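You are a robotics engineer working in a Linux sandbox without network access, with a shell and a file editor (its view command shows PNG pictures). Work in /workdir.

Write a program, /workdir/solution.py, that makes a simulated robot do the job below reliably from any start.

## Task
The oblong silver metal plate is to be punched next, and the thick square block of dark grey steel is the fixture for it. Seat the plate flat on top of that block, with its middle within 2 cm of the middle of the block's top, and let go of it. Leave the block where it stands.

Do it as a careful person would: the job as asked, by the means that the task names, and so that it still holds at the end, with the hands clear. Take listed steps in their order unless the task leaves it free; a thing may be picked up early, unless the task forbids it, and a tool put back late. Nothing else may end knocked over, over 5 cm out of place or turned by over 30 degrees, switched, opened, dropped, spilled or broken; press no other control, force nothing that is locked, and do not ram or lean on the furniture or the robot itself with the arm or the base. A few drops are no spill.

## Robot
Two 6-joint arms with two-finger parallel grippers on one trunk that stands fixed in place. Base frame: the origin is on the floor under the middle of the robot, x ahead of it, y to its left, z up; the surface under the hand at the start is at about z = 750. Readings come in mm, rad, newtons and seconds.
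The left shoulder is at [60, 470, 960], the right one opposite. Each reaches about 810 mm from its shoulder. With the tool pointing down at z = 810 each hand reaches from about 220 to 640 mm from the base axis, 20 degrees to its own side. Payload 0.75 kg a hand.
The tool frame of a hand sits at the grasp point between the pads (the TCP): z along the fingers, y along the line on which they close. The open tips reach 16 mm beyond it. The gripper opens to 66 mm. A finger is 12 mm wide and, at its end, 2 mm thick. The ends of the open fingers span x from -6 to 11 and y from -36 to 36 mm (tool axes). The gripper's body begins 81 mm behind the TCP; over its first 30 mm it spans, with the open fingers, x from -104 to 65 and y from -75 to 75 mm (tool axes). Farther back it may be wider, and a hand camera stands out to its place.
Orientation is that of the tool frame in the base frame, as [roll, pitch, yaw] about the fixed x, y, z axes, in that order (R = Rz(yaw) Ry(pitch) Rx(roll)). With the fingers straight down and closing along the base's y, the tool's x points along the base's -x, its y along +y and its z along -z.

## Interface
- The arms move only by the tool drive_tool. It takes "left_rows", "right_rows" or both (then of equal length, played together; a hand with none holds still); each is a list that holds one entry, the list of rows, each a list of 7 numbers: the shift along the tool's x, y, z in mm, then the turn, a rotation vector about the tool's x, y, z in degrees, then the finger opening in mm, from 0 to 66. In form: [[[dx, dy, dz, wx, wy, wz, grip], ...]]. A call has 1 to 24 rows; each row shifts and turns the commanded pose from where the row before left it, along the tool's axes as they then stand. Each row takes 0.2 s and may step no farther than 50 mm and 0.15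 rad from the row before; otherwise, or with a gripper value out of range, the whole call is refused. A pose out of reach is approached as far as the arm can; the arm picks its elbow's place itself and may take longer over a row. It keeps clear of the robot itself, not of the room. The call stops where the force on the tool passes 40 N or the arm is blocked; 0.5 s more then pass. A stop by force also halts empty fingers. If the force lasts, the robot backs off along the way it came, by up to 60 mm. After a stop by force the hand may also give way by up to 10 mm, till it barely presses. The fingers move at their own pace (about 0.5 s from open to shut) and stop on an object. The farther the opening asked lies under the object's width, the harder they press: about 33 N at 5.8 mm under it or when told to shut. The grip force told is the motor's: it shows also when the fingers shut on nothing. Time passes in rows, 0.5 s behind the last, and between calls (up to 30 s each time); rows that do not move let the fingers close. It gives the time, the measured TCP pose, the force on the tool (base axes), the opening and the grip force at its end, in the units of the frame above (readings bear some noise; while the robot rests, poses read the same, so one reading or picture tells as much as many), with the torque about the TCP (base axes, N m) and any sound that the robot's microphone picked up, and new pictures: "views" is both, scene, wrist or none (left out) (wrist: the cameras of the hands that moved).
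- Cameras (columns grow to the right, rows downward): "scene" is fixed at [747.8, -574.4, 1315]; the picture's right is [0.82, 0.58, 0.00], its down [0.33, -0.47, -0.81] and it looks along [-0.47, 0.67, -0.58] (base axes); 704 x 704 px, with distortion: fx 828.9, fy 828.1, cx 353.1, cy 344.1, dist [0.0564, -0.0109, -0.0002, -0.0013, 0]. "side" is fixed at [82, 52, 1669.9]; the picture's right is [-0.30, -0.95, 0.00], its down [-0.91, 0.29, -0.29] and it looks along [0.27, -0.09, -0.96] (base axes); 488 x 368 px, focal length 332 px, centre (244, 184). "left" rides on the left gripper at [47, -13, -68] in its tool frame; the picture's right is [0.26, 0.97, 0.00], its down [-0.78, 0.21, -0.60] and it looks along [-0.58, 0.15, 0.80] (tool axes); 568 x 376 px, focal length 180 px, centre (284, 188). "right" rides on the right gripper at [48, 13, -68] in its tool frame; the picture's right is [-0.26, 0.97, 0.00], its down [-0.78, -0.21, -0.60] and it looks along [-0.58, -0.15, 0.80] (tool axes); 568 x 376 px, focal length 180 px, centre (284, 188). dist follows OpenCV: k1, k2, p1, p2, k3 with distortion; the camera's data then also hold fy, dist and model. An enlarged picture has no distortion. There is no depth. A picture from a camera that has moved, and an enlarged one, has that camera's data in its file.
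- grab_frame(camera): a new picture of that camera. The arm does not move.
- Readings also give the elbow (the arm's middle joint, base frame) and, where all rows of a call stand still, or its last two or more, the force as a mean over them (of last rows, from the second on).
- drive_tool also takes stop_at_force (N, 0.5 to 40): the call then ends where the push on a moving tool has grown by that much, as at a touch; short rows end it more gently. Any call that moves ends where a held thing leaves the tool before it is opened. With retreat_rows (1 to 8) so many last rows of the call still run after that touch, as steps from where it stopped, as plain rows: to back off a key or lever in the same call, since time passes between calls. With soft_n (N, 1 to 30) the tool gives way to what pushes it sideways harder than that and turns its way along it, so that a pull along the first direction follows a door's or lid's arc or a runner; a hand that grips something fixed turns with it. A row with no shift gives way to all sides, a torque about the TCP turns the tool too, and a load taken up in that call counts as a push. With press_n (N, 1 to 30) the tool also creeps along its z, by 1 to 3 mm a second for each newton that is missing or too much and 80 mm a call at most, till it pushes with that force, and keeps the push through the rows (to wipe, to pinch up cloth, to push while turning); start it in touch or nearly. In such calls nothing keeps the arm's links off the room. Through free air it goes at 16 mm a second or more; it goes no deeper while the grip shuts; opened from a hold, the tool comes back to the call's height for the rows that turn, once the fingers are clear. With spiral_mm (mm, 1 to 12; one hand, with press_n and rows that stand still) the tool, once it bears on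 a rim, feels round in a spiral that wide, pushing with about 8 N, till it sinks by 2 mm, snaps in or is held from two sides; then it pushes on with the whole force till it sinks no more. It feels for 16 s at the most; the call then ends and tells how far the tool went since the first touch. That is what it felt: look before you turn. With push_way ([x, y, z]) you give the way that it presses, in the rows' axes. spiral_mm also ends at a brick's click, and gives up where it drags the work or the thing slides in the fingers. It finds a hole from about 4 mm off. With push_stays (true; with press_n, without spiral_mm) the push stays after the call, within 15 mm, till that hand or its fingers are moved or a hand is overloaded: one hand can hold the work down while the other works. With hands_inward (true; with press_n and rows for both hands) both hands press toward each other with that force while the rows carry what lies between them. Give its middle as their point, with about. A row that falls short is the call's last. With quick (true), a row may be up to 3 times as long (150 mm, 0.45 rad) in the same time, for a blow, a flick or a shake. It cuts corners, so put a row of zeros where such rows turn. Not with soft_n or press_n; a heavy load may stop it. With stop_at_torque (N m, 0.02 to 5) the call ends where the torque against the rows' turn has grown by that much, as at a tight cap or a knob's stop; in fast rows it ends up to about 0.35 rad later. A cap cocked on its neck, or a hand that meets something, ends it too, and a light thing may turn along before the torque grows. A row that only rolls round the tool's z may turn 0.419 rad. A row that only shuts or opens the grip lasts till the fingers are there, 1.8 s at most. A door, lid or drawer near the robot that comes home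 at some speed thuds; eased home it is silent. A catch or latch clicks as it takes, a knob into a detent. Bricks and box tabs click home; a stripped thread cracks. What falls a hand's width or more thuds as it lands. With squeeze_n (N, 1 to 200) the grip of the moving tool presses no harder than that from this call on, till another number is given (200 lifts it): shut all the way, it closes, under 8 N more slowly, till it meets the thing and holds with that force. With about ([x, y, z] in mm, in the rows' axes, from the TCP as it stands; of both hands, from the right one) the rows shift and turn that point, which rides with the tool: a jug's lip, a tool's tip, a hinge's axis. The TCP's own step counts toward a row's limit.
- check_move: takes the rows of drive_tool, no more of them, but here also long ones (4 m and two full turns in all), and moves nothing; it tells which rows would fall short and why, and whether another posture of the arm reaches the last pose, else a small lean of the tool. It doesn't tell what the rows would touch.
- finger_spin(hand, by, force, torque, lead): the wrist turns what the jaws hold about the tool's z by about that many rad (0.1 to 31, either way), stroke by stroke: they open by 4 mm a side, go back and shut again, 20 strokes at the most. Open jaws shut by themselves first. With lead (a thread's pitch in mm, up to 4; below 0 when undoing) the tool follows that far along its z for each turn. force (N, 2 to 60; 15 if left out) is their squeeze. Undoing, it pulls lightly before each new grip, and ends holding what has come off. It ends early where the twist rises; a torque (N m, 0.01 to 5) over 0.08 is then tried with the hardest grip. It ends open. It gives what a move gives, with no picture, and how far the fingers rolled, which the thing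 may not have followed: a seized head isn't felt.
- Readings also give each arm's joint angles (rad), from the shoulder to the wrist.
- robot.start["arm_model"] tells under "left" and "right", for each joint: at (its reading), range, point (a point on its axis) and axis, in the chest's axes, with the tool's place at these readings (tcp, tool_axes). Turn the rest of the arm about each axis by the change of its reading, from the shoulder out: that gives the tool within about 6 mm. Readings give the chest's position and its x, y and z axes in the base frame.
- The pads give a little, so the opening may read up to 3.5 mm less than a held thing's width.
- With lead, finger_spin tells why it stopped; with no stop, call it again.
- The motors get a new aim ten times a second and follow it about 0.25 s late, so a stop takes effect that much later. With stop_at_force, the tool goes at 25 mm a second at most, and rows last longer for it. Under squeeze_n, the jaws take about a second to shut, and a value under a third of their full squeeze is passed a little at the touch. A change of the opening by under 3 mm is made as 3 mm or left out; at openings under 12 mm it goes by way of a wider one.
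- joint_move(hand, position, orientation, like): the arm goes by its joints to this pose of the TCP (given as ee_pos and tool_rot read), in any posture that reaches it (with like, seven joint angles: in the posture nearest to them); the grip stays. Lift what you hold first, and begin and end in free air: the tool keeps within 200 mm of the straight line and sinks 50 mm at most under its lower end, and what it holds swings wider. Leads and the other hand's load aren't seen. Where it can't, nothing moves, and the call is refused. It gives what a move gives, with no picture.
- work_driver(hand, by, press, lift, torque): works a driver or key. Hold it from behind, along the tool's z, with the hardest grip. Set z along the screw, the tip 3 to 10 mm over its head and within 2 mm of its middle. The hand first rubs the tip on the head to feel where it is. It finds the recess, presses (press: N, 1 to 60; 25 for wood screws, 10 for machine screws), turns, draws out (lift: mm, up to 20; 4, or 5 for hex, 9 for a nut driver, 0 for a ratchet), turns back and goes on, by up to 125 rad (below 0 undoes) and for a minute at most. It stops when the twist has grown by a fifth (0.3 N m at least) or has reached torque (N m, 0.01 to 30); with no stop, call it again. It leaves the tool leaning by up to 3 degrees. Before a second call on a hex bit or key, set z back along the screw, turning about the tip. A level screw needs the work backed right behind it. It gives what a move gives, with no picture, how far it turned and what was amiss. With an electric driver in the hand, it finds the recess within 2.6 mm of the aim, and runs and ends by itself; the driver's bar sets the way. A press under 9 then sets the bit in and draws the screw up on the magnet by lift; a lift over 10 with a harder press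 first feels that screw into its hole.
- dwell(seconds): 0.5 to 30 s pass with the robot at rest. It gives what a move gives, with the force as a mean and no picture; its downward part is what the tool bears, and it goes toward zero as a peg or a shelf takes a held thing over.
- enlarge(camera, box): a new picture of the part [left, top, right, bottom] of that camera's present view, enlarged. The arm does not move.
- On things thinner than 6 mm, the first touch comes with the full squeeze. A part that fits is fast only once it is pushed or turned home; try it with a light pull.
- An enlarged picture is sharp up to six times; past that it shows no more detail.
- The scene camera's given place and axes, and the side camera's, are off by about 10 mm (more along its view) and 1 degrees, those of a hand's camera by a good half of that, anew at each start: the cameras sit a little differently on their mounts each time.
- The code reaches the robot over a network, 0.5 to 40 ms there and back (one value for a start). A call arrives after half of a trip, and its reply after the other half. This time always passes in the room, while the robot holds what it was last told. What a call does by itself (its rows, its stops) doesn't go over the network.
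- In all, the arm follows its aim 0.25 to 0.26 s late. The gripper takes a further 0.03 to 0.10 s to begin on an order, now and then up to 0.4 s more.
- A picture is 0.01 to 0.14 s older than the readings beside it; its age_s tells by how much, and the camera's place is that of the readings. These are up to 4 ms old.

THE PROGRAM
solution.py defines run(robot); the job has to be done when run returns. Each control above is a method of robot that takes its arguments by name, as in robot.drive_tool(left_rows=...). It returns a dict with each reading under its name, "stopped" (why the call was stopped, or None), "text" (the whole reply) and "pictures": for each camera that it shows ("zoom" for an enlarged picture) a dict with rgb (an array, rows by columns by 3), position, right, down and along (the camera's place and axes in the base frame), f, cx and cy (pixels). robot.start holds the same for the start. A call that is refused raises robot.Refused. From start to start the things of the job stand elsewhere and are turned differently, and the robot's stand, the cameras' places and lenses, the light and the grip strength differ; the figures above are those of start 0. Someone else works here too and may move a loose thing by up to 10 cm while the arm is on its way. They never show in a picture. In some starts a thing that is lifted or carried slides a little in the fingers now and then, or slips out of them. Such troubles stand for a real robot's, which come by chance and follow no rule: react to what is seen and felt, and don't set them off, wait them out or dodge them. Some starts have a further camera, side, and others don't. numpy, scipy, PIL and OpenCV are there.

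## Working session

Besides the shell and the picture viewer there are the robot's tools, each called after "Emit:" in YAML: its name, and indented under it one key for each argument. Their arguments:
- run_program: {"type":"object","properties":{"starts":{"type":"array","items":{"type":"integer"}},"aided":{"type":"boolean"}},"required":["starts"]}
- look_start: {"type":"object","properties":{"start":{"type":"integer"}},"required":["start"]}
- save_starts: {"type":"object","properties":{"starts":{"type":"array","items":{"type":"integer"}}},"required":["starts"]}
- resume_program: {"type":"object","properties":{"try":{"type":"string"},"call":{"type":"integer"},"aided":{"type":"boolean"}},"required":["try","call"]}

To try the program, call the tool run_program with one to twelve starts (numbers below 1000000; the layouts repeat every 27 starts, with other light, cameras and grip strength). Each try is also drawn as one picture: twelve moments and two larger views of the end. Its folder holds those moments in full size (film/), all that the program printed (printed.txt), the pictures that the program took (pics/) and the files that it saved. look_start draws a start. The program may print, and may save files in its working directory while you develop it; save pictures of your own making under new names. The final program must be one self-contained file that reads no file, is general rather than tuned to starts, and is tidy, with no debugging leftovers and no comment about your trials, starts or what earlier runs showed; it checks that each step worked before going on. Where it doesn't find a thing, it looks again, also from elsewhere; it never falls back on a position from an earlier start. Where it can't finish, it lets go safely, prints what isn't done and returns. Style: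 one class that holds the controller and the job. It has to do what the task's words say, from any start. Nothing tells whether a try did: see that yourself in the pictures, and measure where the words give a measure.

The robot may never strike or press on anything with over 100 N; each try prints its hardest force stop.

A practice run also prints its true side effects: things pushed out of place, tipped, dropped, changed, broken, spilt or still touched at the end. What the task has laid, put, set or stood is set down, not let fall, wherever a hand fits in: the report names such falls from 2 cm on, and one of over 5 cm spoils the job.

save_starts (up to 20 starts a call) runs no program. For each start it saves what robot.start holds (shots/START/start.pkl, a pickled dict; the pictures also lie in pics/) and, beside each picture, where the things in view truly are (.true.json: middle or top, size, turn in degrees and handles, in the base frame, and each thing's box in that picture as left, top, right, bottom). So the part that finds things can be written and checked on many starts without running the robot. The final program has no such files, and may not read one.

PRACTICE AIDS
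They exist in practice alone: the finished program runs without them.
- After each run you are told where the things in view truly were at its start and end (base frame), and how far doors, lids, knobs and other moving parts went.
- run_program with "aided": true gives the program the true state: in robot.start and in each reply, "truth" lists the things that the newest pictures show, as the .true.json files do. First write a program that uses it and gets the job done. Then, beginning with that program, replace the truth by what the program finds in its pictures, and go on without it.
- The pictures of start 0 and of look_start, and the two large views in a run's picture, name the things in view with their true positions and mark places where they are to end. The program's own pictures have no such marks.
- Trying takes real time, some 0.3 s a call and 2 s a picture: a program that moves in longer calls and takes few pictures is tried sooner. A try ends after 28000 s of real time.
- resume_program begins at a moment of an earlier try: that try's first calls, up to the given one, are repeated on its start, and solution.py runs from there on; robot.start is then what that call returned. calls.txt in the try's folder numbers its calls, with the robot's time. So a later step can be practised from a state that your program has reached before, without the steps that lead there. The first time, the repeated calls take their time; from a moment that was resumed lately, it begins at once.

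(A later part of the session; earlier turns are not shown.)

```bash
cd /workdir; ls; wc -l dev/sol.py dev/cls.py; cat dev/sol.py
```

```text
__pycache__
dev
pics
runs
shots
solution.py
start0
  415 dev/sol.py
  524 dev/cls.py
  939 total
"""Seat the oblong metal plate in the pocket of the steel punching block.

Lengths are in mm. A pose is a 4 x 4 matrix in the base frame; that of the plate or the block sits at the middle
of its top. An edge model is an array whose rows hold a point, the edge's direction, its normal, and the sign of
the step in brightness along that normal (0: either).
"""
from itertools import islice
from types import SimpleNamespace

import cv2
import numpy as np
from scipy.ndimage import gaussian_filter1d
from scipy.spatial import Delaunay
from scipy.spatial.transform import Rotation

UP = np.array([0.0, 0.0, 1.0])
TABLE = 750.0
PLATE, PLATE_THICK, ENGRAVED = np.array([40.0, 41.5]), 4.5, 29.3
FINDERS = np.array([[-10.3, 10.3, 0], [10.3, 10.3, 0], [10.3, -10.3, 0]])  # the three squares engraved on the plate
RINGS = ((4.35, 1), (3.07, -1), (1.72, 1))
BLOCK, BLOCK_HIGH, POCKET, POCKET_DEEP, POCKET_BORDER = 72.0, 20.0, 42.0, 2.5, 46.4
FEWEST_EDGES = 18  # edge points that a fit needs
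FAINT, CLEAR = 0.012, 0.1  # the least steps in shade that count as a mark and as an outline
BLACK, WHITE = 3.6, 5.85  # shades: darker than steel ever looks, and burnt out

HANDS = ("left", "right")
JOINTS = [0, 1, 3, 4, 5, 6]  # waist, shoulder, elbow, forearm roll, wrist pitch, wrist roll
SHOULDER, ELBOW, FOREARM, WRIST_PITCH = 1, 2, 3, 4
FRICTION = np.array([2, 15, 5, 4, 4, 4]) * 1e-3  # how far a moving joint trails its aim, rad
WRIST = (0, 0, -200)  # where the wrist's axes meet, tool frame
FINGERTIP = np.array([5.0, 0.0, 16.0])  # the corner that a leaning hand touches with, tool frame
PLATE_BODY = np.array([[x, y, z] for x in (-21.2, 21.2) for y in (-22, 22) for z in (0, -PLATE_THICK)])
FINGER_BODY = np.array([[x, y, 17] for x in (-7, 7) for y in (-1.5, 3.5)]
                       + [[x, y, -29] for x in (-24, 17) for y in (-1.5, 24)])
HAND_BALLS = np.array([[x, y * side, z, radius] for side in (1, -1) for x, y, z, radius in (
    (3, 20, -1, 20), (0, 35, -31, 22), (6, 37, -59, 28), (44, 13, -76, 20),  # round the fingers and the camera
    (0, 75, -81, 15), (65, 25, -81, 15), (65, 25, -111, 15), (-104, 25, -81, 15))])  # and round the gripper's body
PLINTH_FRONT, PLINTH_TOP = 181.0, 825.0  # the robot's own base plate
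PRESSING_ROOM = 20.0  # needed over it, since a pressing hand is aimed well below where it is
BESIDE = 25.8  # from the plate's middle to where a nudge begins
FINGER_ROOM = 78.0  # from the block's middle to the plate's, where any grip clears the block
LEANS = np.radians([0, 10, 15, 20, 25, 30, 35, 40, 45])
FINE_STRAIN = 1.3  # beyond this an arm is too stretched for seating the plate
CLEAR_LEANS = np.radians([14, 34])  # outside these the hand's camera has a poor view of the block
DIP = np.radians(6)  # how far the plate's far edge hangs as it is lowered
FLAT = 1.5  # degrees of tilt that the camera cannot tell from none
NUDGE_PLAY = {1: 2.2, 0: 5.5, -1: 4.5}  # travel that leaning fingertips need to push an edge ahead, aside or back
MOST_NUDGES = 7  # each of them may shift the block a little
MOST_ATTEMPTS = 18
FINGERS_DOWN = np.diag([-1.0, 1.0, -1.0, 1.0])
OPEN, AJAR = 66.0, 56.0
HOVER = 100.0


def frame(R, p=(0, 0, 0)):
    T = np.eye(4)
    T[:3, :3], T[:3, 3] = R, p
    return T


def from_axes(axes, p):
    """The pose with these axes, made exactly square."""
    return frame(Rotation.from_matrix(np.transpose(axes)).as_matrix(), p)


def turn(w):
    return Rotation.from_rotvec(w).as_matrix()


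def level(x, y, z, yaw=0.0):
    return frame(turn(UP * yaw), (x, y, z))


def quarter(k):
    return level(0, 0, 0, k * np.pi / 2)


def pitched(angle):
    """The turn that dips the x axis by this angle."""
    return frame(turn([0, angle, 0]))


def apply(T, X):
    return np.asarray(X, float) @ T[:3, :3].T + T[:3, 3]


def relative(A, B):
    """Pose B as seen from A."""
    return np.linalg.inv(A) @ B


def difference(A, B):
    """The shift and the turn, in base axes, that take pose B to pose A."""
    return np.r_[A[:3, 3] - B[:3, 3], Rotation.from_matrix(A[:3, :3] @ B[:3, :3].T).as_rotvec()]


def apart(A, B):
    return np.linalg.norm(A[:2, 3] - B[:2, 3])


def yaw_of(T):
    return np.arctan2(T[1, 0], T[0, 0])


def tilt_of(T):
    return np.degrees(np.arctan2(np.hypot(*T[:2, 2]), T[2, 2]))


def squared(T, like):
    """T, turned by quarters to face most nearly as the other pose does."""
    return T @ quarter(round(yaw_of(relative(T, like)) / (np.pi / 2)))


def headroom(T):
    """How far a hand can sink from this tool pose before it meets the plinth."""
    x, _, z = apply(T, HAND_BALLS[:, :3]).T
    overlap = HAND_BALLS[:, 3] ** 2 - np.maximum(x - PLINTH_FRONT, 0) ** 2
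    return (z - np.sqrt(abs(overlap)))[overlap > 0].min(initial=np.inf) - PLINTH_TOP


def crowding(T):
    """A cost for the room that a hand lacks for pressing down from this tool pose."""
    return 0.05 * np.clip(PRESSING_ROOM - headroom(T), 0, 1.5 * PRESSING_ROOM)


def damped_step(J, wanted, weights, costs):
    """The change of the joints that gives most of the wanted motion for the least of their own."""
    J = J * weights[:, None]
    return np.linalg.solve(J.T @ J + np.diag(costs ** 2.0), J.T @ (weights * wanted))


def spread(half, step):
    return np.arange(-round(half / step), round(half / step) + 1) * step


def project(pic, X):
    d = np.asarray(X) - pic["position"]
    depth = d @ pic["along"]
    x, y = d @ pic["right"] / np.maximum(depth, 5), d @ pic["down"] / np.maximum(depth, 5)
    if pic.get("dist") is not None:
        k1, k2, p1, p2, k3 = pic["dist"]
        r = np.minimum(x * x + y * y, 1.0)
        x, y = x * k + 2 * p1 * x * y + p2 * (r + 2 * x * x), y * k + 2 * p2 * x * y + p1 * (r + 2 * y * y)
    uv = np.stack([pic["cx"] - 0.5 + pic["f"] * x, pic["cy"] - 0.5 + pic.get("fy", pic["f"]) * y], -1)
    return np.where(depth[..., None] < 5, -1e4, uv)


def inside(pic, uv):
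    return ((uv >= 1) & (uv <= np.array(pic["rgb"].shape[1::-1]) - 2)).all(-1)


def camera_pose(pic):
    return from_axes([pic["right"], pic["down"], pic["along"]], pic["position"])


def resolution(pic, T):
    """Pixels per millimetre at T."""
    return pic["f"] / max((T[:3, 3] - pic["position"]) @ pic["along"], 5)


def brightness(pic):
    """The picture's grey values, stretched near white, where only the dimmest colour still holds detail."""
    if "grey" not in pic:
        rgb = pic["rgb"].astype(np.float32)
        pic["grey"] = rgb.mean(2) + 4 * np.maximum(rgb.min(2) - 230, 0)
    return pic["grey"]


def shade(pic, uv, blur):
    """The logarithm of the brightness at these pixels."""
    grey = brightness(pic)
    if blur > 0.4:
        grey = cv2.GaussianBlur(grey, (0, 0), min(blur, 12))
    return np.log(cv2.remap(grey, uv.astype(np.float32), None, cv2.INTER_LINEAR, borderMode=cv2.BORDER_REPLICATE) + 15)


def top_view(pic, T, half, step):
    """The plane z = 0 of T as the picture shows it, rows along y and columns along x, and where it is in view."""
    x, y = np.meshgrid(spread(half, step), spread(half, step))
    uv = project(pic, apply(T, np.stack([x, y, 0 * x], -1)))
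    return shade(pic, uv, 0.35 * step * resolution(pic, T)), inside(pic, uv)


def variance(view, size):
    return np.maximum(cv2.blur(view ** 2, (size, size)) - cv2.blur(view, (size, size)) ** 2, 0)


def side_steps(view, step, half, span, slack):
    """For a square round each pixel: the fall and the rise in brightness going outward over each of its sides."""
    steps, long, thick, shift = [], round(2 * span / step) | 1, 2 * round(slack / step) + 1, round(half / step)
    for axis, order, size, kernel in ((1, (1, 0), (1, long), (1, thick)), (0, (0, 1), (long, 1), (thick, 1))):
        slope = cv2.blur(cv2.Sobel(view, cv2.CV_32F, *order, scale=0.25), size)
        rising, falling = (cv2.dilate(s, np.ones(kernel, np.uint8)) for s in (slope, -slope))
        steps += [np.roll([falling, rising], -shift, axis + 1), np.roll([rising, falling], shift, axis + 1)]
    return np.maximum(steps, 0)


def rate_plate(views, step, slack):
    """How much each pixel of a top view looks like the middle of a small even square with a darker field on it."""
    sides = side_steps(views[0], step, PLATE.mean() / 2, 13, slack)
    field = side_steps(views[0], step, ENGRAVED / 2, 13, 1.5)
    edges = np.vstack([np.maximum(sides[:, 0], 0.5 * sides[:, 1]), field[:, 1]])
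    return (edges / (edges + 0.03)).prod(0) ** 0.25 * np.exp(-variance(views[0], 21) / 0.2 ** 2)


def rate_block(views, step, slack):
    """How much each pixel looks like the middle of an even, darker box with a pocket, in views at its top and its foot."""
    top, foot = (side_steps(view, step, BLOCK / 2, 30, slack) for view in views)
    sides = np.maximum(top, 0.7 * foot)
    edge, pocket = np.maximum(0.5 * sides[:, 0], sides[:, 1]), side_steps(views[0], step, POCKET / 2, 18, slack).max(1)
    shape = (edge / (edge + 0.2)).prod(0) ** 0.25 * (0.5 + (pocket / (pocket + 0.02)).mean(0))
    return shape * (0.2 + np.exp(-variance(views[0], 41) / 0.3 ** 2))


def find_squares(pic, centre, half, heights, rate, slack, step=1.5):
    """Level poses round centre at which the picture may show the thing, the likeliest first."""
    views, seen = zip(*(top_view(pic, level(*centre, z), half, step) for z in heights))
    n, found, best = len(views[0]), [], []
    for yaw in range(0, 90, 5):
        M = cv2.getRotationMatrix2D(((n - 1) / 2,) * 2, yaw, 1)
        rating = rate([cv2.warpAffine(view, M, (n, n), borderMode=cv2.BORDER_REPLICATE) for view in views], step, slack)
        rating *= cv2.warpAffine(seen[0].astype(np.float32), M, (n, n))
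        peaks = np.argwhere((rating == cv2.dilate(rating, np.ones((9, 9), np.uint8))) & (rating > 0.1))
        for row, column in sorted(peaks, key=lambda peak: -rating[tuple(peak)])[:40]:
            spot = (np.array([column, row]) - (n - 1) / 2) * step
            found.append((rating[row, column], level(*centre, heights[0], np.radians(yaw)) @ level(*spot, 0)))
    for _, T in sorted(found, key=lambda candidate: -candidate[0]):
        if all(apart(T, other) > 16 for other in best):
            best.append(T)
            yield T


def square_edges(half, z, count, sign, span=0.85, centre=(0, 0)):
    rows = []
    for normal in np.array([[1, 0], [0, 1], [-1, 0], [0, -1]]):
        along = np.array([-normal[1], normal[0]])
        for s in np.linspace(-span, span, count):
            rows.append([*(centre + (normal + s * along) * half), z, *along, 0, *normal, 0, sign])
    return np.array(rows, float)


def find_edges(pic, T, edges, reach):
    """For each edge point: how far along its normal the picture's edge lies, and how strong it is (nan: not seen)."""
    res = resolution(pic, T)
    step = max(reach / 16, 0.35 / res)
    s = spread(reach + 3.5 * step, step)
    point, along, normal = (edges[:, None, None, i:i + 3] for i in (0, 3, 6))
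    uv = project(pic, apply(T, point + s[:, None] * normal + np.linspace(-0.6, 0.6, 5)[:, None, None] * along))
    line = shade(pic, uv.reshape(len(edges), -1, 2), 0.5 * step * res).reshape(len(edges), 5, -1).mean(1)
    line = gaussian_filter1d(line, 1.0, axis=1)
    rise = line[:, 4:] - line[:, :-4]
    rise = np.where(edges[:, 9:] == 0, abs(rise), rise * edges[:, 9:])
    before, here, after, s = rise[:, :-2], rise[:, 1:-1], rise[:, 2:], s[3:-3]
    strength = np.where((here >= before) & (here > after), np.maximum(here, 0), 0)
    offset = s + step * np.clip(0.5 * (before - after) / np.minimum(before - 2 * here + after, -1e-9), -1, 1)
    best = np.arange(len(edges)), np.argmax(np.sqrt(strength) * np.exp(-0.7 * (s / reach) ** 2), 1)
    return offset[best], np.where(inside(pic, uv).all((1, 2)) & (line.min(1) < WHITE), strength[best], np.nan)


def solve_pose(pic, T, edges, offset, strength, scale, prior):
    """Move T till the edges lie at these offsets. Also gives the strength of each edge that fits, else 0 or nan."""
    points, res = edges[:, :3] + offset[:, None] * edges[:, 6:9], resolution(pic, T)
    target = project(pic, apply(T, points))
    along = project(pic, apply(T, points + 0.1 * edges[:, 3:6])) - target
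    normal = along[:, ::-1] * [1, -1] / (np.linalg.norm(along, axis=1, keepdims=True) + 1e-9)

    def misses(x):
        M = T @ frame(turn(x[:3] / 30), x[3:])
        miss = ((project(pic, apply(M, edges[:, :3])) - target) * normal).sum(1) / max(scale * res, 0.5)
        return M, np.r_[miss, 10 * np.cross(M[:3, 2], prior[:3, 2]), 0.05 * (M[:3, 3] - prior[:3, 3])]

    x, n = np.zeros(6), len(edges)
    M, miss = misses(x)
    J = np.stack([misses(d)[1] - miss for d in np.eye(6) * 0.01], 1) / 0.01
    for soft in (5, 2.5, 1.5, 1, 1):
        weight = np.r_[np.clip(np.nan_to_num(strength) / 0.04, 0, 1) / (1 + (miss[:n] / soft) ** 2) ** 1.5, np.ones(6)]
        x -= np.linalg.solve(J.T @ (J * weight[:, None]) + 1e-3 * np.eye(6), J.T @ (weight * miss))
        M, miss = misses(x)
    return M, strength * (abs(miss[:n]) < 2)


def fit_edges(pic, T, edges, reaches, prior):
    fits = np.zeros(len(edges))
    for reach in reaches if len(edges) >= FEWEST_EDGES else ():
        T, fits = solve_pose(pic, T, edges, *find_edges(pic, T, edges, reach), 0.2 * reach, prior)
    return T, fits


def fit_finders(pic, T, wide, step=0.3):
    """The plate's pose within wide of T, from its three engraved squares, or None."""
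    d = np.maximum.outer(abs(spread(5, step)), abs(spread(5, step)))
    finder = cv2.GaussianBlur(-sum(sign * (d < half) for half, sign in RINGS).astype(np.float32), (0, 0), 0.8)
    view, seen = top_view(pic, T, wide + 18, step)
    margin = len(d) // 2
    match = np.pad(cv2.matchTemplate(view, finder, cv2.TM_CCOEFF_NORMED) * seen[margin:-margin, margin:-margin], 50)
    near = cv2.dilate(match, np.ones((17, 17), np.uint8))
    corners = [np.round(apply(quarter(k), FINDERS)[:, 1::-1] / step).astype(int) for k in range(4)]
    total = np.array([np.prod([np.roll(np.maximum(near, 0), -c, (0, 1)) for c in three], 0) for three in corners])
    k, *middle = np.unravel_index(total.argmax(), total.shape)
    if total.max() < 0.25 ** 3:
        return None
    spots = []
    for row, column in middle + corners[k]:
        peak = cv2.minMaxLoc(match[row - 8:row + 9, column - 8:column + 9])[3]
        spots.append([*(np.array([column - 8, row - 8]) + peak - (len(match) - 1) / 2) * step, 0])
    across = np.subtract(spots[1], spots[0]) + turn(UP * -np.pi / 2) @ np.subtract(spots[1], spots[2])
    guess = level(*np.mean(spots[::2], 0), np.arctan2(across[1], across[0]))
    marks = np.vstack([square_edges(half, 0, 3, sign, 0.55, c[:2]) for c in FINDERS for half, sign in RINGS])
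    shifts = np.repeat(apply(np.linalg.inv(guess), spots) - FINDERS, len(marks) // 3, 0)
    prior = T @ guess
    T = solve_pose(pic, prior, marks, (shifts * marks[:, 6:9]).sum(1), np.ones(len(marks)), 0.4, prior)[0]
    for reach in (0.9, 0.7, 0.5, 0.4):
        offset, strength = find_edges(pic, T, marks, reach)
        bloom = (marks[:, 9] * offset).reshape(3, -1).mean(1)  # glare thins dark lines
        offset -= marks[:, 9] * np.repeat(bloom, len(marks) // 3)
        T, fits = solve_pose(pic, T, marks, offset, strength, 0.2 * reach, prior)
    return T if np.mean(fits > FAINT) > 0.88 and tilt_of(T) < 50 else None


def fit_plate(pic, T, wide):
    """The plate's pose within wide of T, or None. It may also lie nearer to the camera or farther, or be propped up."""
    guesses = [level(*nearer * (pic["position"] - T[:3, 3])) @ T for nearer in (0, 0.15, -0.17)]
    guesses += [T @ quarter(k) @ pitched(np.arcsin(BLOCK_HIGH / PLATE[1])) for k in range(4)]
    return next((pose for pose in (fit_finders(pic, guess, wide) for guess in guesses) if pose is not None), None)


def block_edges(pic, T, screens):
    """The block's outer edges and those of its pocket, as far as the camera sees them past these convex bodies."""
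    eye, half = apply(np.linalg.inv(T), pic["position"]), BLOCK / 2
    foot = square_edges(half, -BLOCK_HIGH, 10, 0, 0.93)
    outer = [square_edges(half - 0.15, -0.15, 14, 0, 0.93), foot[foot[:, 6:9] @ eye > half + 0.15 * eye[2]]]
    for corner in np.array([[1, 1, 0], [1, -1, 0], [-1, 1, 0], [-1, -1, 0]]) * half:
        if (np.sign(corner) * eye > half + 0.15 * eye[2]).any():
            across = np.cross(UP, corner - eye)
            outer.append([[*(corner - z * UP), *UP, *across / np.linalg.norm(across), 0] for z in np.linspace(3, 17, 4)])
    lip, floor = square_edges(POCKET / 2, 0, 9, 0), square_edges(POCKET / 2, -POCKET_DEEP, 9, -1)
    facing = POCKET / 2 - lip[:, 6:9] @ eye > 0.35 * eye[2]
    lip[facing, 9] = 1
    groups = [np.vstack(outer), np.vstack([square_edges(POCKET_BORDER / 2, 0, 9, 1), lip, floor[facing]])]
    for corners in screens:
        outline = Delaunay(project(pic, corners))
        groups = [edges[outline.find_simplex(project(pic, apply(T, edges[:, :3]))) < 0] for edges in groups]
    return groups


def search_edges(pic, T, edges, wide, deep, step=2.0):
    """The few poses within wide of T and deep of its height at which most of the edges lie on steps in brightness."""
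    sigma = max(0.55 * step * resolution(pic, T), 0.6)
    grey = cv2.GaussianBlur(np.log(brightness(pic) + 15), (0, 0), sigma)
    slope = np.dstack([cv2.Sobel(grey, cv2.CV_32F, *order, scale=0.3 * sigma) for order in ((1, 0), (0, 1))])
    along = project(pic, apply(T, edges[:, :3] + 0.1 * edges[:, 3:6])) - project(pic, apply(T, edges[:, :3]))
    along /= np.linalg.norm(along, axis=1, keepdims=True) + 1e-9
    distance = np.linalg.norm(T[:3, 3] - pic["position"])
    ray = (T[:3, 3] - pic["position"]) / distance
    side = np.cross(ray, pic["down"]) / np.linalg.norm(np.cross(ray, pic["down"]))
    shifts = np.stack(np.meshgrid(spread(wide, step), spread(wide, step), spread(1.8 * wide, step * distance / 45)), -1)
    shifts = shifts.reshape(-1, 3) @ np.array([side, np.cross(ray, side), ray])
    shifts = shifts[abs(shifts[:, 2]) <= deep]
    found, best = [], []
    for yaw in spread(0.12, step / 35):
        M = T @ level(0, 0, 0, yaw)
        uv = project(pic, apply(M, edges[:, :3]) + shifts[:, None])
        g = cv2.remap(slope, uv.astype(np.float32), None, cv2.INTER_LINEAR)
        rise = abs(g[..., 0] * along[:, 1] - g[..., 1] * along[:, 0]) - abs((g * along).sum(2))
        score = (np.maximum(rise, 0) / (abs(rise) + 0.25)).mean(1)
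        found += [(score[i], level(*shifts[i]) @ M) for i in np.argsort(-score)[:100]]
    for _, M in sorted(found, key=lambda candidate: -candidate[0]):
        spots = project(pic, apply(M, edges[::7, :3]))
        if len(best) < 9 and all(abs(spots - other).max() > 5 * sigma for _, other in best):
            best.append((M, spots))
    return [M for M, _ in best]


def fit_block(pic, T, wide, deep, fewest, screens):
    """The block's pose within wide of T and deep of its height, or None if too few points of its outline are seen."""
    outer, pocket = block_edges(pic, T, screens)
    if len(outer) < fewest:
        return None
    best, most = None, -np.inf
    for guess in [T, *search_edges(pic, T, np.vstack([outer, pocket[pocket[:, 2] == 0][::2]]), wide, deep)]:
        M = fit_edges(pic, guess, block_edges(pic, guess, screens)[0], (4, 2.8, 1.8, 1.2), guess)[0]
        outer, pocket = block_edges(pic, M, screens)
        M, fits = fit_edges(pic, M, np.vstack([outer, pocket]), (0.9, 0.7), guess)
        outline, marks = np.split(fits, [len(outer)])
        good = np.sum(outline > CLEAR) + 0.4 * np.sum(marks > FAINT)
        bad = np.sum(outline <= CLEAR) + 0.4 * np.sum(marks <= FAINT)
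        sound = np.sum(outline > CLEAR) > max(0.45 * len(outer), fewest) and good > 1.9 * bad
        plausible = tilt_of(M) < 12 and abs(M[2, 3] - T[2, 3]) < deep and np.median(top_view(pic, M, 30, 3)[0]) > BLACK
        score = good - 1.5 * bad - 2 * tilt_of(relative(T, M)) - 6 * abs(M[2, 3] - T[2, 3]) / deep
        if sound and plausible and score > most:
            best, most = M, score
    return best


def find_fingers(shots):
    """How far from their drawn place the open fingertips lie in these (picture, tool pose) pairs, and how clearly."""
    points, outward = [], []
    for side in (1, -1):
        near, far = np.array([5, side * OPEN / 2, 16]), np.array([-5, side * OPEN / 2, 16])
        for start, run, out in ((near, far - near, (0, -side, 0)), (far, (-6.7, 1.8 * side, -18), (0, -side, 0)),
                                (near + (0, 2 * side, 0), (3.8, 7.7 * side, -18), (1, 0, 0.3))):
            points += [start + s * np.array(run) for s in np.linspace(0.08, 0.92, 8)]
            outward += [out] * 8
    points, outward, shift = np.array(points), 0.5 * np.array(outward), np.array([4.0, 0, 0])
    for half, step in ((15, 1.0), (1.2, 0.2)):
        tries = shift + np.stack(np.meshgrid(*[spread(half, step)] * 3), -1).reshape(-1, 3)
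        score = np.zeros(len(tries))
        for pic, tool in shots:
            finger, behind = (shade(pic, project(pic, apply(tool, tries[:, None] + X)), 0.3 * resolution(pic, tool))
                              for X in (points - outward, points + outward))
            step = behind - finger
            score += (np.where(step > 0, step, -0.5 * step) / (abs(step) + 0.3)).mean(1) / len(shots)
        shift = tries[score.argmax()]
    return shift, score.max()
```

```bash
cd /workdir; cat dev/cls.py
```

```text
class PlateSeater:
    """Finds the plate and the block, lowers the plate into the block's pocket and works it home."""

    def __init__(self, robot):
        self.robot, self.now = robot, robot.start
        self.pictures = dict(robot.start["pictures"])
        self.known = {"plate": None, "block": None}
        self.held = None  # the plate's pose in the tool frame while it is gripped
        self.nudges = 0
        self.blind = []  # tool poses from which a thing was looked for in vain
        self.arms = {}
        chest = from_axes(self.now["chest axes"], self.now["chest position"])
        for hand in HANDS:
            model = self.now["arm_model"][hand]
            at, axes = np.array(model["at"])[JOINTS], np.array(model["axis"])[JOINTS] @ chest[:3, :3].T
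            self.arm = self.arms[hand] = SimpleNamespace(
                name=hand, at=at, aim=at, free=4.5, grip=OPEN, tip=FINGERTIP, limits=np.array(model["range"])[JOINTS],
                points=apply(chest, model["point"])[JOINTS], axes=axes / np.linalg.norm(axes, axis=1, keepdims=True),
                tool=chest @ from_axes(model["tool_axes"], model["tcp"]))
            self.arm.mount = relative(self.pose(), camera_pose(self.pictures[hand]))
            self.arm.shots = [(self.pictures[hand], self.pose())]

    # The working arm's geometry

    def reading(self, name):
        return self.now[f"{self.arm.name}_{name}"]

    def pose(self):
        return frame(Rotation.from_euler("xyz", self.reading("tool_rot")).as_matrix(), self.reading("ee_pos"))

    def forward(self, q, point=(0, 0, 0)):
        """The tool's pose at these joint angles, and the Jacobian of one of its points."""
        arm, T, axes, points = self.arm, np.eye(4), [], []
        for axis, pivot, R in zip(arm.axes, arm.points, turn(arm.axes * (q - arm.at)[:, None])):
            axes.append(T[:3, :3] @ axis)
            points.append(apply(T, pivot))
            T = T @ frame(R, pivot - R @ pivot)
        T = T @ arm.tool
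        return T, np.hstack([np.cross(axes, apply(T, point) - points), axes]).T

    def joints(self):
        """The joint angles that agree best with both their own readings and the tool's."""
        read, weights = np.array(self.reading("joint angles"))[JOINTS], np.array([1, 1, 1, 200, 200, 200])
        T, J = self.forward(read)
        return read + damped_step(J, difference(self.pose(), T), weights, np.full(6, 200))

    def push(self):
        """The downward force that the shoulder works with, against its own friction and whatever the hand bears on."""
        way = self.forward(self.joints(), WRIST)[1][:3, SHOULDER]
        return way @ self.reading("ft_force") / way[2]

    def posture(self, T):
        """The joint angles for this tool pose, with the elbow up and the wrist bent down, or None."""
        arm = self.arm
        to, start = T[:2, 3] - arm.points[0, :2], arm.tool[:2, 3] - arm.points[0, :2]
        q = np.array([arm.at[0] + arm.axes[0, 2] * np.angle(complex(*to) / complex(*start)), 0.6, 1.3, 0, 1, 0])
        F, J = self.forward(q)
        q[-1] = yaw_of(relative(F, T)) * (J[3:, -1] @ F[:3, 2])
        for _ in range(25):
            F, J = self.forward(q)
            step = np.linalg.lstsq(J, difference(T, F), rcond=None)[0]
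            if abs(step).max() < 1e-5:
                free = ((q > arm.limits[:, 0] + 0.06) & (q < arm.limits[:, 1] - 0.06)).all()
                return q if free and q[WRIST_PITCH] > 0.15 and abs(q[FOREARM]) < 1.6 else None
            q = q + step * min(1, 0.3 / abs(step).max())
        return None

    def reach(self, T, lean, back=0):
        """The tool pose that puts the fingertips at T, or so far back from it, leaning along its x."""
        return T @ pitched(-lean) @ FINGERS_DOWN @ level(*(-self.arm.tip - back * UP))

    def strain(self, T):
        """How awkward this tool pose is for the arm; infinite where it is out of reach or too near the plinth."""
        q = self.posture(T)
        if q is None or headroom(T) < 0:
            return np.inf
        lean = np.radians(tilt_of(T @ FINGERS_DOWN))
        bend = lean + 4 * abs(lean - np.clip(lean, *CLEAR_LEANS)) + 0.2 * abs(q[FOREARM]) + 0.05 * abs(q[-1])
        stretch = 1.2 * max(1.3 - q[ELBOW], 0) + 4 * max(0.9 - q[ELBOW], 0) + 3 * max(0.35 - q[WRIST_PITCH], 0)
        return bend + stretch + crowding(T)

    def cost(self, T):
        """The strain of this tool pose, and more where the camera has failed again and again, as it does in glare."""
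        misses = sum(apart(T, P) < 60 and np.linalg.norm(difference(T, P)[3:]) < 0.3 for P in self.blind)
        return self.strain(T) + 0.7 * max(misses - 1, 0)

    def stances(self, T, back=0, dip=0.0):
        """The cost of reaching for T with each lean from each of its four sides."""
        return {(lean, k): self.cost(self.reach(T @ quarter(k), lean - dip, back)) for lean in LEANS for k in range(4)}

    def stance(self, T, back=0):
        """The easiest lean for reaching for T, and the quarter turn to go with it."""
        stances = self.stances(T, back)
        if min(stances.values()) == np.inf:
            raise RuntimeError("a thing lies out of reach")
        return min(stances, key=stances.get)

    def hindrance(self, T):
        """The cost of the plinth being in the way of a nudge along the x axis of a block at T."""
        return crowding(self.reach(T @ level(-BESIDE, 0, 0), CLEAR_LEANS[0]))

    def distance(self, hand, T):
        return np.linalg.norm(T[:2, 3] - self.arms[hand].points[SHOULDER, :2])

    # Moving

    def send(self, aims):
        """Command the joints to these aims in turn, in rows of the size that the robot takes."""
        arm, steps = self.arm, []
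        for start, aim in zip([arm.aim, *aims], aims):
            shift, swing = np.linalg.norm((self.forward(start)[1] @ (aim - start)).reshape(2, 3), axis=1)
            count = int(max(shift / 36, swing / 0.11, abs(aim - start).max() / 0.12)) + 1
            steps += list(np.linspace(start, aim, count + 1)[1:])
        for i in range(0, len(steps), 24):
            poses = [self.forward(q)[0] for q in [arm.aim, *steps[i:i + 24]]]
            rows = [[*D[:3, 3].tolist(), *Rotation.from_matrix(D[:3, :3]).as_rotvec(degrees=True).tolist(), arm.grip]
                    for D in map(relative, poses, poses[1:])]
            self.now = self.robot.drive_tool(**{f"{arm.name}_rows": [rows]})
            arm.aim = self.joints() if self.now["stopped"] else steps[i:i + 24][-1]
            if self.held is not None:
                self.known["plate"] = self.pose() @ self.held
            if self.now["stopped"]:
                raise RuntimeError(f"the arm was stopped: {self.now['stopped']}")

    def move(self, T):
        """Take the tool straight to T, each joint's aim ahead of it by what its friction takes."""
        start, goal = self.joints(), self.posture(T)
        if goal is None:
            raise RuntimeError("a pose is out of reach")
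        line = np.linspace(self.pose()[:3, 3], T[:3, 3], int(np.linalg.norm(difference(T, self.pose())[:3]) / 25) + 3)
        last, ahead, aims = start, self.arm.aim - start, []
        for q, place in zip(np.linspace(start, goal, len(line))[1:], line[1:]):
            for _ in range(3):
                F, J = self.forward(q)
                q[:3] += np.linalg.solve(J[:3, :3], place - F[:3, 3])
            wanted = np.where(abs(q - last) > 4e-4, np.sign(q - last) * FRICTION, ahead)
            aims += [last + wanted] * int(abs(wanted - ahead).max() > 0.012) + [q + wanted]
            last, ahead = q, wanted
        self.send(aims + aims[-1:])
        self.arm.aim, self.arm.free = self.joints() + ahead, np.clip(self.push(), 4.5, 8)
        if np.linalg.norm(difference(T, self.pose())[:3]) > 25:
            raise RuntimeError("the hand fell short of its place")

    def creep(self, T, point, tolerance, newtons=4, steps=14):
        """Lead a point of the tool to its place in T by small steps, never upward, and pressing down only so hard.

        The tolerances hold along the hand's heading, across it and downward. True if the hand bears on something.
        """
        axes, arm = turn(UP * yaw_of(T @ FINGERS_DOWN)), self.arm
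        slack = int(max(arm.free - self.push(), 0))  # steps that only take up the shoulder's friction, a newton each
        for _ in range(steps + slack):
            error, spare = difference(T @ level(*point), self.pose() @ level(*point)), arm.free + newtons - self.push()
            error[2] = min(error[2], 0) if spare > 0 else 0
            if (abs(error[:3] @ axes) < tolerance).all() and abs(error[5]) < 0.009:
                break
            wanted = np.r_[axes @ np.clip(0.6 * error[:3] @ axes, -2, 2), 0.6 * error[3:]]
            wanted[2] = max(wanted[2], -0.5 - 0.3 * max(spare, 0))
            J, weights = self.forward(self.joints(), point)[1], np.array([1, 1, 1, 25, 25, 60])
            step = damped_step(J, wanted, weights, np.array([30, 30, 30, 8, 8, 8]))
            if step[SHOULDER] < 0:  # turning the shoulder back would first have to undo its large friction
                step = damped_step(J, wanted, weights, np.array([30, 1e5, 30, 8, 8, 8]))
            self.send([arm.aim + step])
        return self.push() > arm.free + newtons / 2

    def lift(self, height):
        """Raise the hand by the shoulder alone, so that it scrapes along nothing."""
        shoulder, goal = np.eye(6)[SHOULDER], self.pose()[2, 3] + height
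        aim = self.joints() - FRICTION * shoulder
        for _ in range(4):
            aim = aim + shoulder * (goal - self.pose()[2, 3]) / self.forward(self.joints())[1][2, SHOULDER]
            self.send([aim])
            if self.pose()[2, 3] > goal - 3 - 0.15 * height:
                return
        raise RuntimeError("the hand did not come up")

        if opening != self.arm.grip:
            self.arm.grip, self.held = float(opening), None
            self.send([self.arm.aim] * 2)

    def let_go(self, rise=25):
        self.set_grip(min(np.round(self.reading("opening")) + 8, OPEN))
        self.lift(rise)

    def stroke(self, spot, lean, slide, newtons):
        """Set the shut fingertips down at the spot and draw them along, pressing so hard."""
        self.set_grip(0)
        self.move(self.reach(spot @ level(0, 0, 9), lean))
        if self.creep(self.reach(spot @ level(0, 0, -10), lean), self.arm.tip, (1.5, 1.5, 1), newtons, 24):
            self.creep(level(*slide, -5) @ self.pose(), self.arm.tip, (1, 1, 1), newtons, 18 + int(np.hypot(*slide) / 2))
        self.lift(15)

    def holding(self):
        return self.held is not None and self.reading("opening") > 2.5

    def park(self, hand):
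        """Take a hand up and out to its own side."""
        self.arm = self.arms[hand]
        side = self.arm.points[SHOULDER, 1]
        if self.pose()[2, 3] < TABLE + 140:
            self.lift(TABLE + 160 - self.pose()[2, 3])
        if self.pose()[1, 3] / side < 0.9:
            self.move(self.reach(level(390, side, TABLE + 235), 0))

    def work_with(self, hand):
        self.park(HANDS[hand == "left"])
        self.arm = self.arms[hand]

    # Seeing

    def placed(self, camera, pic):
        """The picture, with a hand's camera put where the tool's reading has it, so that sight and motion agree."""
        if camera not in HANDS:
            return pic
        return dict(pic, **dict(zip(("right", "down", "along", "position"), (self.pose() @ self.arm.mount)[:3].T)))

    def grab(self, camera):
        pic = self.placed(camera, self.robot.grab_frame(camera=camera)["pictures"][camera])
        if camera in HANDS and self.arm.grip == OPEN:
            self.arm.shots.append((pic, self.pose()))
        return pic

    def zoom(self, camera, T, radius):
        """An enlarged picture of the disc of this radius round T."""
        view = self.placed(camera, self.pictures[camera])
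        size = np.array(view["rgb"].shape[1::-1])
        rim = project(view, [apply(T @ quarter(k / 2), (radius, 0, 0)) for k in range(8)])
        half = np.clip((np.ptp(rim, axis=0) / size).max(), 1 / 6, 1) * size / 2
        middle = np.clip((rim.min(0) + rim.max(0)) / 2, half, size - half)
        box = [int(round(edge)) for edge in (*(middle - half), *(middle + half))]
        return self.placed(camera, self.robot.enlarge(camera=camera, box=box)["pictures"]["zoom"])

    def measure(self, camera, thing, guess, wide):
        """Note the pose of the thing within wide of the guess, and of the plate if that is near. Gives what was seen."""
        pic, seen, screens = self.zoom(camera, guess, wide + (28 if thing == "plate" else 52)), {}, []
        plate = guess if thing == "plate" else self.known["plate"]
        if plate is not None and apart(plate, guess) < 70:
            seen["plate"] = fit_plate(pic, plate, wide + 8)
            screens.append(apply(plate if seen["plate"] is None else seen["plate"], PLATE_BODY))
        if camera in HANDS:
            finger = FINGER_BODY + (0, self.reading("opening") / 2, 0)
            screens += [apply(self.pose(), finger * (1, side, 1) + self.arm.tip - FINGERTIP) for side in (1, -1)]
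        if thing == "block":
            deep, fewest = (3 * wide, 2 * FEWEST_EDGES) if self.held is None else (12, FEWEST_EDGES)
            seen["block"] = fit_block(pic, guess, wide, deep, fewest, screens)
        seen = {name: T for name, T in seen.items() if T is not None}
        self.known.update(seen)
        if self.held is not None and camera in HANDS and "plate" in seen:
            self.held = relative(self.pose(), seen["plate"])
        return seen

    def lose_sight(self, thing):
        self.blind.append(self.pose())
        raise RuntimeError(f"the {thing} is not seen where it was")

    def look(self, thing, wide, *also):
        """Measure the thing again with the hand's camera, where it was last seen."""
        seen = self.measure(self.arm.name, thing, self.known[thing], wide)
        for name in (thing, *also):
            if name not in seen:
                self.lose_sight(name)

    def search(self, camera, thing, centre, half):
        """Try the likeliest spots round centre in a new picture. True if the thing is at one of them."""
        heights, rate = ([TABLE + 5], rate_plate) if thing == "plate" else ([TABLE + BLOCK_HIGH, TABLE], rate_block)
        spots = find_squares(self.grab(camera), centre, half, heights, rate, 4.5 if camera in HANDS else 1.5)
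        near = (T for T in spots if T[0, 3] > PLINTH_FRONT - 20 and min(self.distance(hand, T) for hand in HANDS) < 760)
        return any(thing in self.measure(camera, thing, T, 14) for T in islice(near, 6))

    def lookouts(self):
        """The fixed cameras, the same with the arms aside, and last each hand's camera from place to place."""
        fixed = [(camera, (450, 0), 620) for camera in ("scene", "side") if camera in self.pictures]
        yield from fixed
        for hand in HANDS:
            self.park(hand)
        yield from fixed
        for hand, side in zip(HANDS, (1, -1)):
            self.work_with(hand)
            for x, y in ((330, 300), (330, 30), (520, 80), (520, 350)):
                self.move(self.reach(level(x, y * side, TABLE + 10), np.radians(25), 170))
                yield hand, (x, y * side), 220

    def locate(self, thing):
        if not any(self.search(camera, thing, centre, half) for camera, centre, half in self.lookouts()):
            raise RuntimeError(f"the {thing} is nowhere to be seen")

    def inspect(self, thing):
        """Bring the hand's camera over the thing and measure it; forget its place if it is not about there."""
        T = self.known[thing]
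        T = level(*T[:2, 3], TABLE + (BLOCK_HIGH if apart(T, self.known["block"]) < 45 else 5), yaw_of(T))
        self.known[thing] = None
        lean, k = self.stance(T, HOVER)
        self.move(self.reach(T @ quarter(k), lean, HOVER))
        if not (self.search(self.arm.name, thing, T[:2, 3], 180) or thing in self.measure(self.arm.name, thing, T, 18)):
            self.lose_sight(thing)

    # The job

    def grips(self, hand):
        """The cost of each lean and side with which this hand could take the plate and seat it, or pass it on."""
        self.arm, plate, block = self.arms[hand], self.known["plate"], self.known["block"]
        seats, hovers, costs = self.stances(block, dip=DIP), self.stances(plate, HOVER), {}
        for (lean, k), take in self.stances(plate).items():
            seat = min(seats[lean, side] + self.hindrance(block @ quarter(side)) for side in range(4))
            tips = apply(relative(block, plate @ quarter(k)), [[x, y, 0] for x in (-18, 8) for y in (-38, 38)])
            blocked = ((abs(tips[:, :2]) < BLOCK / 2 + 3).all(1) & (tips[:, 2] < -6)).any()
            lengthwise = k % 2 == 0
            seating = seat if seat < FINE_STRAIN else 2.5
            costs[lean, k] = max(take, hovers[lean, k]) + seating + 3 * lengthwise + 6 * blocked
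        return costs

    def pushes(self, hand):
        """The cost of each lean and side from which this hand could nudge the plate home.

        Its length is a close fit, so a raised end goes in only if it is pushed ahead, borne down by the leaning fingers.
        """
        self.arm, plate, block = self.arms[hand], self.known["plate"], self.known["block"]
        rise = np.degrees(relative(block, plate)[2, 1])
        sides = range(4) if abs(rise) < FLAT else [3 if rise > 0 else 1]
        looks, touches = (self.stances(squared(T, plate)) for T in (block, self.raised_edge()[0]))
        return {(lean, k): max(looks[lean, k], min(touches[lean, k], 6)) + 3 * (k not in sides) for lean, k in looks}

    def survey(self):
        """Find both things, choose the hand, and let its camera measure them and its own fingertips."""
        for thing in self.known:
            if self.known[thing] is None:
                self.locate(thing)
        plate, block = self.known["plate"], self.known["block"]
        costs = self.pushes if self.over_pocket() else self.grips
        self.work_with(min(HANDS, key=lambda hand: min(costs(hand).values())))
        for thing in ("plate", "block") if apart(plate, block) < 100 else ("block", "plate"):
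            if thing == "plate" or self.distance(self.arm.name, block) < 700:
                self.inspect(thing)
        self.arm.tip = FINGERTIP + find_fingers(self.arm.shots[-4:])[0]

    def on_block(self):
        """The plate's pose on the block, turned by quarters to its nearest fit."""
        return squared(relative(self.known["block"], self.known["plate"]), np.eye(4))

    def over_pocket(self):
        T = self.on_block()
        return abs(T[:2, 3]).max() < 7 and abs(T[2, 3]) < 10 and abs(yaw_of(T)) < np.radians(6)

    def seated(self):
        T = self.on_block()
        return abs(T[:2, 3]).max() < 3 and T[2, 3] < PLATE_THICK - 0.35 * POCKET_DEEP and tilt_of(T) < FLAT

    def raised_edge(self):
        """The spot beside the plate's raised edge, and the way from there to the low side in the block's axes."""
        T = self.on_block()
        slope = T[:2, 2] if tilt_of(T) > FLAT else -T[:2, 3]
        way = np.sign(slope) * ((0, 1) if abs(slope[1]) > 0.6 * abs(slope[0]) else (1, 0))
        return self.known["block"] @ level(*(T[:2, 3] - BESIDE * way), T[2, 3]), way

    def hemmed_in(self):
        """Whether the plate lies so close beside the block that a finger could be wedged between them."""
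        place = self.on_block()[:3, 3]
        return abs(place[:2]).max() < FINGER_ROOM and place[2] < -3

    def draw_clear(self):
        """Slide the plate away from the block's side, with the fingertips on top of it."""
        place = self.on_block()[:3, 3]
        way = np.sign(place) * np.eye(3)[abs(place[:2]).argmax()]
        away, plate = self.known["block"][:2, :3] @ way, self.known["plate"]
        spot = level(*plate[:2, 3] + 6 * away, plate[2, 3], yaw_of(plate))
        lean, k = self.stance(spot)
        self.move(self.reach(spot @ quarter(k), lean, 60))
        self.stroke(spot @ quarter(k), lean, away * (FINGER_ROOM + 12 - place @ way), 6)
        self.free_hand()

    def pick(self):
        """Grip the plate, across its width if that can be done, with a lean that also suits the block."""
        costs = self.grips(self.arm.name)
        lean, k = min(costs, key=costs.get)
        if costs[lean, k] == np.inf:
            raise RuntimeError("this hand cannot take the plate")

        def grasp(height, back=0):
            return self.reach(self.known["plate"] @ quarter(k) @ level(-4, 0, height), lean, back)

        self.set_grip(AJAR)
        for height, back, wide in ((0, HOVER, 35), (0, 45, 15), (10, 0, 10)):
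            self.move(grasp(height, back))
            self.look("plate", wide)
        self.creep(grasp(1), self.arm.tip, (2, 1.5, 2))
        self.creep(grasp(-PLATE_THICK - 4), self.arm.tip, (3, 3, 1), steps=12)
        self.set_grip(0)
        if abs(self.reading("opening") - PLATE[1 - k % 2]) > 3.5:
            self.set_grip(AJAR)
            raise RuntimeError("the fingers did not close on the plate")
        self.held = relative(self.pose(), self.known["plate"])
        self.lift(38)
        self.look("plate", 10)
        if not self.holding():
            raise RuntimeError("the plate did not come up")

    def far_edge(self):
        """The middle of the held plate's far lower edge in the tool frame, with x pointing ahead."""
        return squared(self.held, FINGERS_DOWN) @ level(PLATE[1] / 2, 0, -PLATE_THICK)

    def offer(self, T, short, height):
        """The tool pose that holds the plate's far edge, dipped, so far short of the pocket wall of a block at T."""
        return T @ level(POCKET / 2 - short, 0, height) @ pitched(DIP) @ np.linalg.inv(self.far_edge())

    def easiest_side(self, T):
        sides = [T @ quarter(k) for k in range(4)]
        return min(sides, key=lambda side: self.cost(self.offer(side, 0, 0)) + self.hindrance(side))

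    def carry(self):
        """Bring the plate low over the block, wherever that stands by then. False if this grip cannot get it there."""
        for _ in range(3):
            block = self.known["block"] = self.easiest_side(self.known["block"])
            if self.strain(self.offer(block, 0, 0)) + self.hindrance(block) > FINE_STRAIN + 0.3:
                return False
            self.move(self.offer(block, 10, 27))
            if "block" in self.measure(self.arm.name, "block", block, 22):
                return True
            if not any(self.search(camera, "block", block[:2, 3], 180) for camera in (self.arm.name, "scene")):
                break
        return self.lose_sight("block")

    def lower(self):
        """Put the plate's far edge on the pocket's floor, close to the wall, and let the rest of it down."""
        self.move(self.offer(self.known["block"], 6, 10))
        stages = (3.5, 4, (1.2, 0.5, 1.5)), (3, 2.5, (1.2, 0.5, 1.5)), (2, -POCKET_DEEP - 4, (1.5, 0.8, 1))
        for short, height, tolerance in stages:
            self.measure(self.arm.name, "block", self.known["block"], 8)
            bears = self.creep(self.offer(self.known["block"], short, height), self.far_edge()[:3, 3], tolerance)
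        self.measure(self.arm.name, "block", self.known["block"], 8)
        if not (self.holding() and self.over_pocket() and (bears or self.on_block()[2, 3] < PLATE_THICK + 2)):
            raise RuntimeError("the plate did not come down over the pocket")
        self.let_go()

    def nudge(self, lean):
        """Set the shut fingertips on the block beside the plate's raised edge, and push that toward the low side."""
        spot, way = self.raised_edge()
        travel = NUDGE_PLAY[way[0]] + 0.5 * self.nudges - self.on_block()[:2, 3] @ way
        self.nudges += 1
        self.stroke(spot, lean, spot[:2, :2] @ way * travel, 3 + self.nudges)

    def work_home(self):
        """Nudge the plate till it is seen to lie on the pocket's floor. False if that takes another side or hand."""
        hand = self.arm.name
        costs = self.pushes(hand)
        lean, k = min(costs, key=costs.get)
        if costs[lean, k] == np.inf:
            raise RuntimeError("this hand cannot reach the block")
        self.known["block"] = squared(self.known["block"], self.known["plate"] @ quarter(k))
        while True:
            self.set_grip(OPEN)
            self.move(self.reach(self.known["block"] @ level(0, 0, 10), lean, 35))
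            self.look("block", 15, "plate")
            if self.seated():
                return True
            if self.nudges == MOST_NUDGES or not self.over_pocket():
                raise RuntimeError("the plate does not lie flat in the pocket")
            other, own = self.pushes(HANDS[hand == "left"]), self.pushes(hand)
            if own[lean, k] > min(*own.values(), *other.values()) + 1.3:
                return False
            self.nudge(lean)

    def set_aside(self):
        """Lay the held plate on a bright, bare stretch of the table that both hands reach."""
        spots = [self.easiest_side(level(x, y, TABLE)) for x in range(300, 441, 20) for y in range(-150, 151, 25)]
        efforts = [max(self.strain(self.offer(T, 0, 0)), self.strain(self.offer(T, 40, 100)))
                   + 0.01 * max(self.distance(hand, T) for hand in HANDS) for T in spots]
        self.move(self.offer(spots[np.argmin(efforts)], 40, 100))
        pic = self.grab(self.arm.name)
        views = [top_view(pic, T, 44, 2) for T in spots]
        clutter = [np.ptp(view) - view.min() + 9 * (not seen.all()) for view, seen in views]
        spot = spots[np.argmin(5 * np.array(clutter) + efforts)]
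        for height in (70, 20):
            self.move(self.offer(spot, 0, height))
        if not self.creep(self.offer(spot, 0, -25), self.far_edge()[:3, 3], (9, 9, 1), steps=40):
            raise RuntimeError("the plate did not come to rest on the table")
        self.let_go()

    def free_hand(self):
        """Get the hand empty, open and off the table."""
        if self.pose()[2, 3] < TABLE + 50:
            (self.lift if self.holding() else self.let_go)(TABLE + 60 - self.pose()[2, 3])
        if self.holding():
            self.set_aside()
        self.set_grip(OPEN)

    def attempt(self):
        """Go on with the job from whatever state it is in. False if it needs another grip or another side."""
        self.free_hand()
        self.survey()
        if self.hemmed_in():
            self.draw_clear()
            self.survey()
        if not self.over_pocket():
            self.pick()
            if not self.carry():
                self.set_aside()
                return False
            self.lower()
        return self.work_home()

    def succeeds(self, step):
        try:
            return step()
        except (RuntimeError, np.linalg.LinAlgError, cv2.error, self.robot.Refused) as setback:
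            print(f"Setback: {setback}.")
            return False

    def withdraw(self):
        self.free_hand()
        self.park(self.arm.name)
        return True

    def run(self):
        done = any(self.succeeds(self.attempt) for _ in range(MOST_ATTEMPTS))
        clear = any(self.succeeds(self.withdraw) for _ in range(3))
        print("The plate is seated in the block." if done else "Not done: the plate is not seated flat in the block.")
        if not clear:
            print("Not done: the hand is not clear of the work.")


def run(robot):
    PlateSeater(robot).run()
```

```bash
cd /workdir; cat dev/sol.py dev/cls.py > solution.py; awk 'length>124' solution.py | wc -l; cat runs/056_start101/printed.txt | head -60; grep -n -E "Setback|draw_clear|stroke|pick|survey|inspect" runs/056_start101/trace.txt | head -80
```

```text
0
DROP r 57 lands [ 31.3 -49.9   4. ] tilt 36
Setback: dropped.
Setback: the plate is not seen where it was.
Setback: the plate is not seen where it was.
Setback: the plate is not seen where it was.
Setback: the plate is not seen where it was.
Setback: the plate is not seen where it was.
Setback: the plate is not seen where it was.
Setback: the plate is not seen where it was.
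The plate is seated in the block.
calls 623 time 561.6
6:[5 7s] == inspect block right
9:[8 10s] == inspect plate right
13:[11 14s] == pick right
30:Setback: dropped.
32:[42 47s] == inspect plate left
41:Setback: the plate is not seen where it was.
44:[53 52s] == inspect plate left
48:[57 56s] == inspect block left
52:[60 58s] == draw_clear left
60:[82 84s] == inspect plate right
69:Setback: the plate is not seen where it was.
72:[93 90s] == inspect plate right
81:[102 93s] == inspect block right
85:[105 96s] == draw_clear right
94:[170 148s] == inspect plate right
103:Setback: the plate is not seen where it was.
107:[184 161s] == inspect plate left
116:[193 165s] == inspect block left
120:[196 168s] == draw_clear left
128:[220 196s] == inspect plate right
137:Setback: the plate is not seen where it was.
141:[234 211s] == inspect plate left
149:[242 216s] == inspect block left
153:[245 219s] == draw_clear left
161:[268 246s] == inspect plate right
170:Setback: the plate is not seen where it was.
174:[282 261s] == inspect plate left
181:[289 266s] == inspect block left
185:[292 268s] == draw_clear left
193:[316 296s] == inspect plate right
202:Setback: the plate is not seen where it was.
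206:[330 311s] == inspect plate left
215:Setback: the plate is not seen where it was.
218:[341 316s] == inspect plate left
221:[344 322s] == inspect block left
225:[347 327s] == pick left
```

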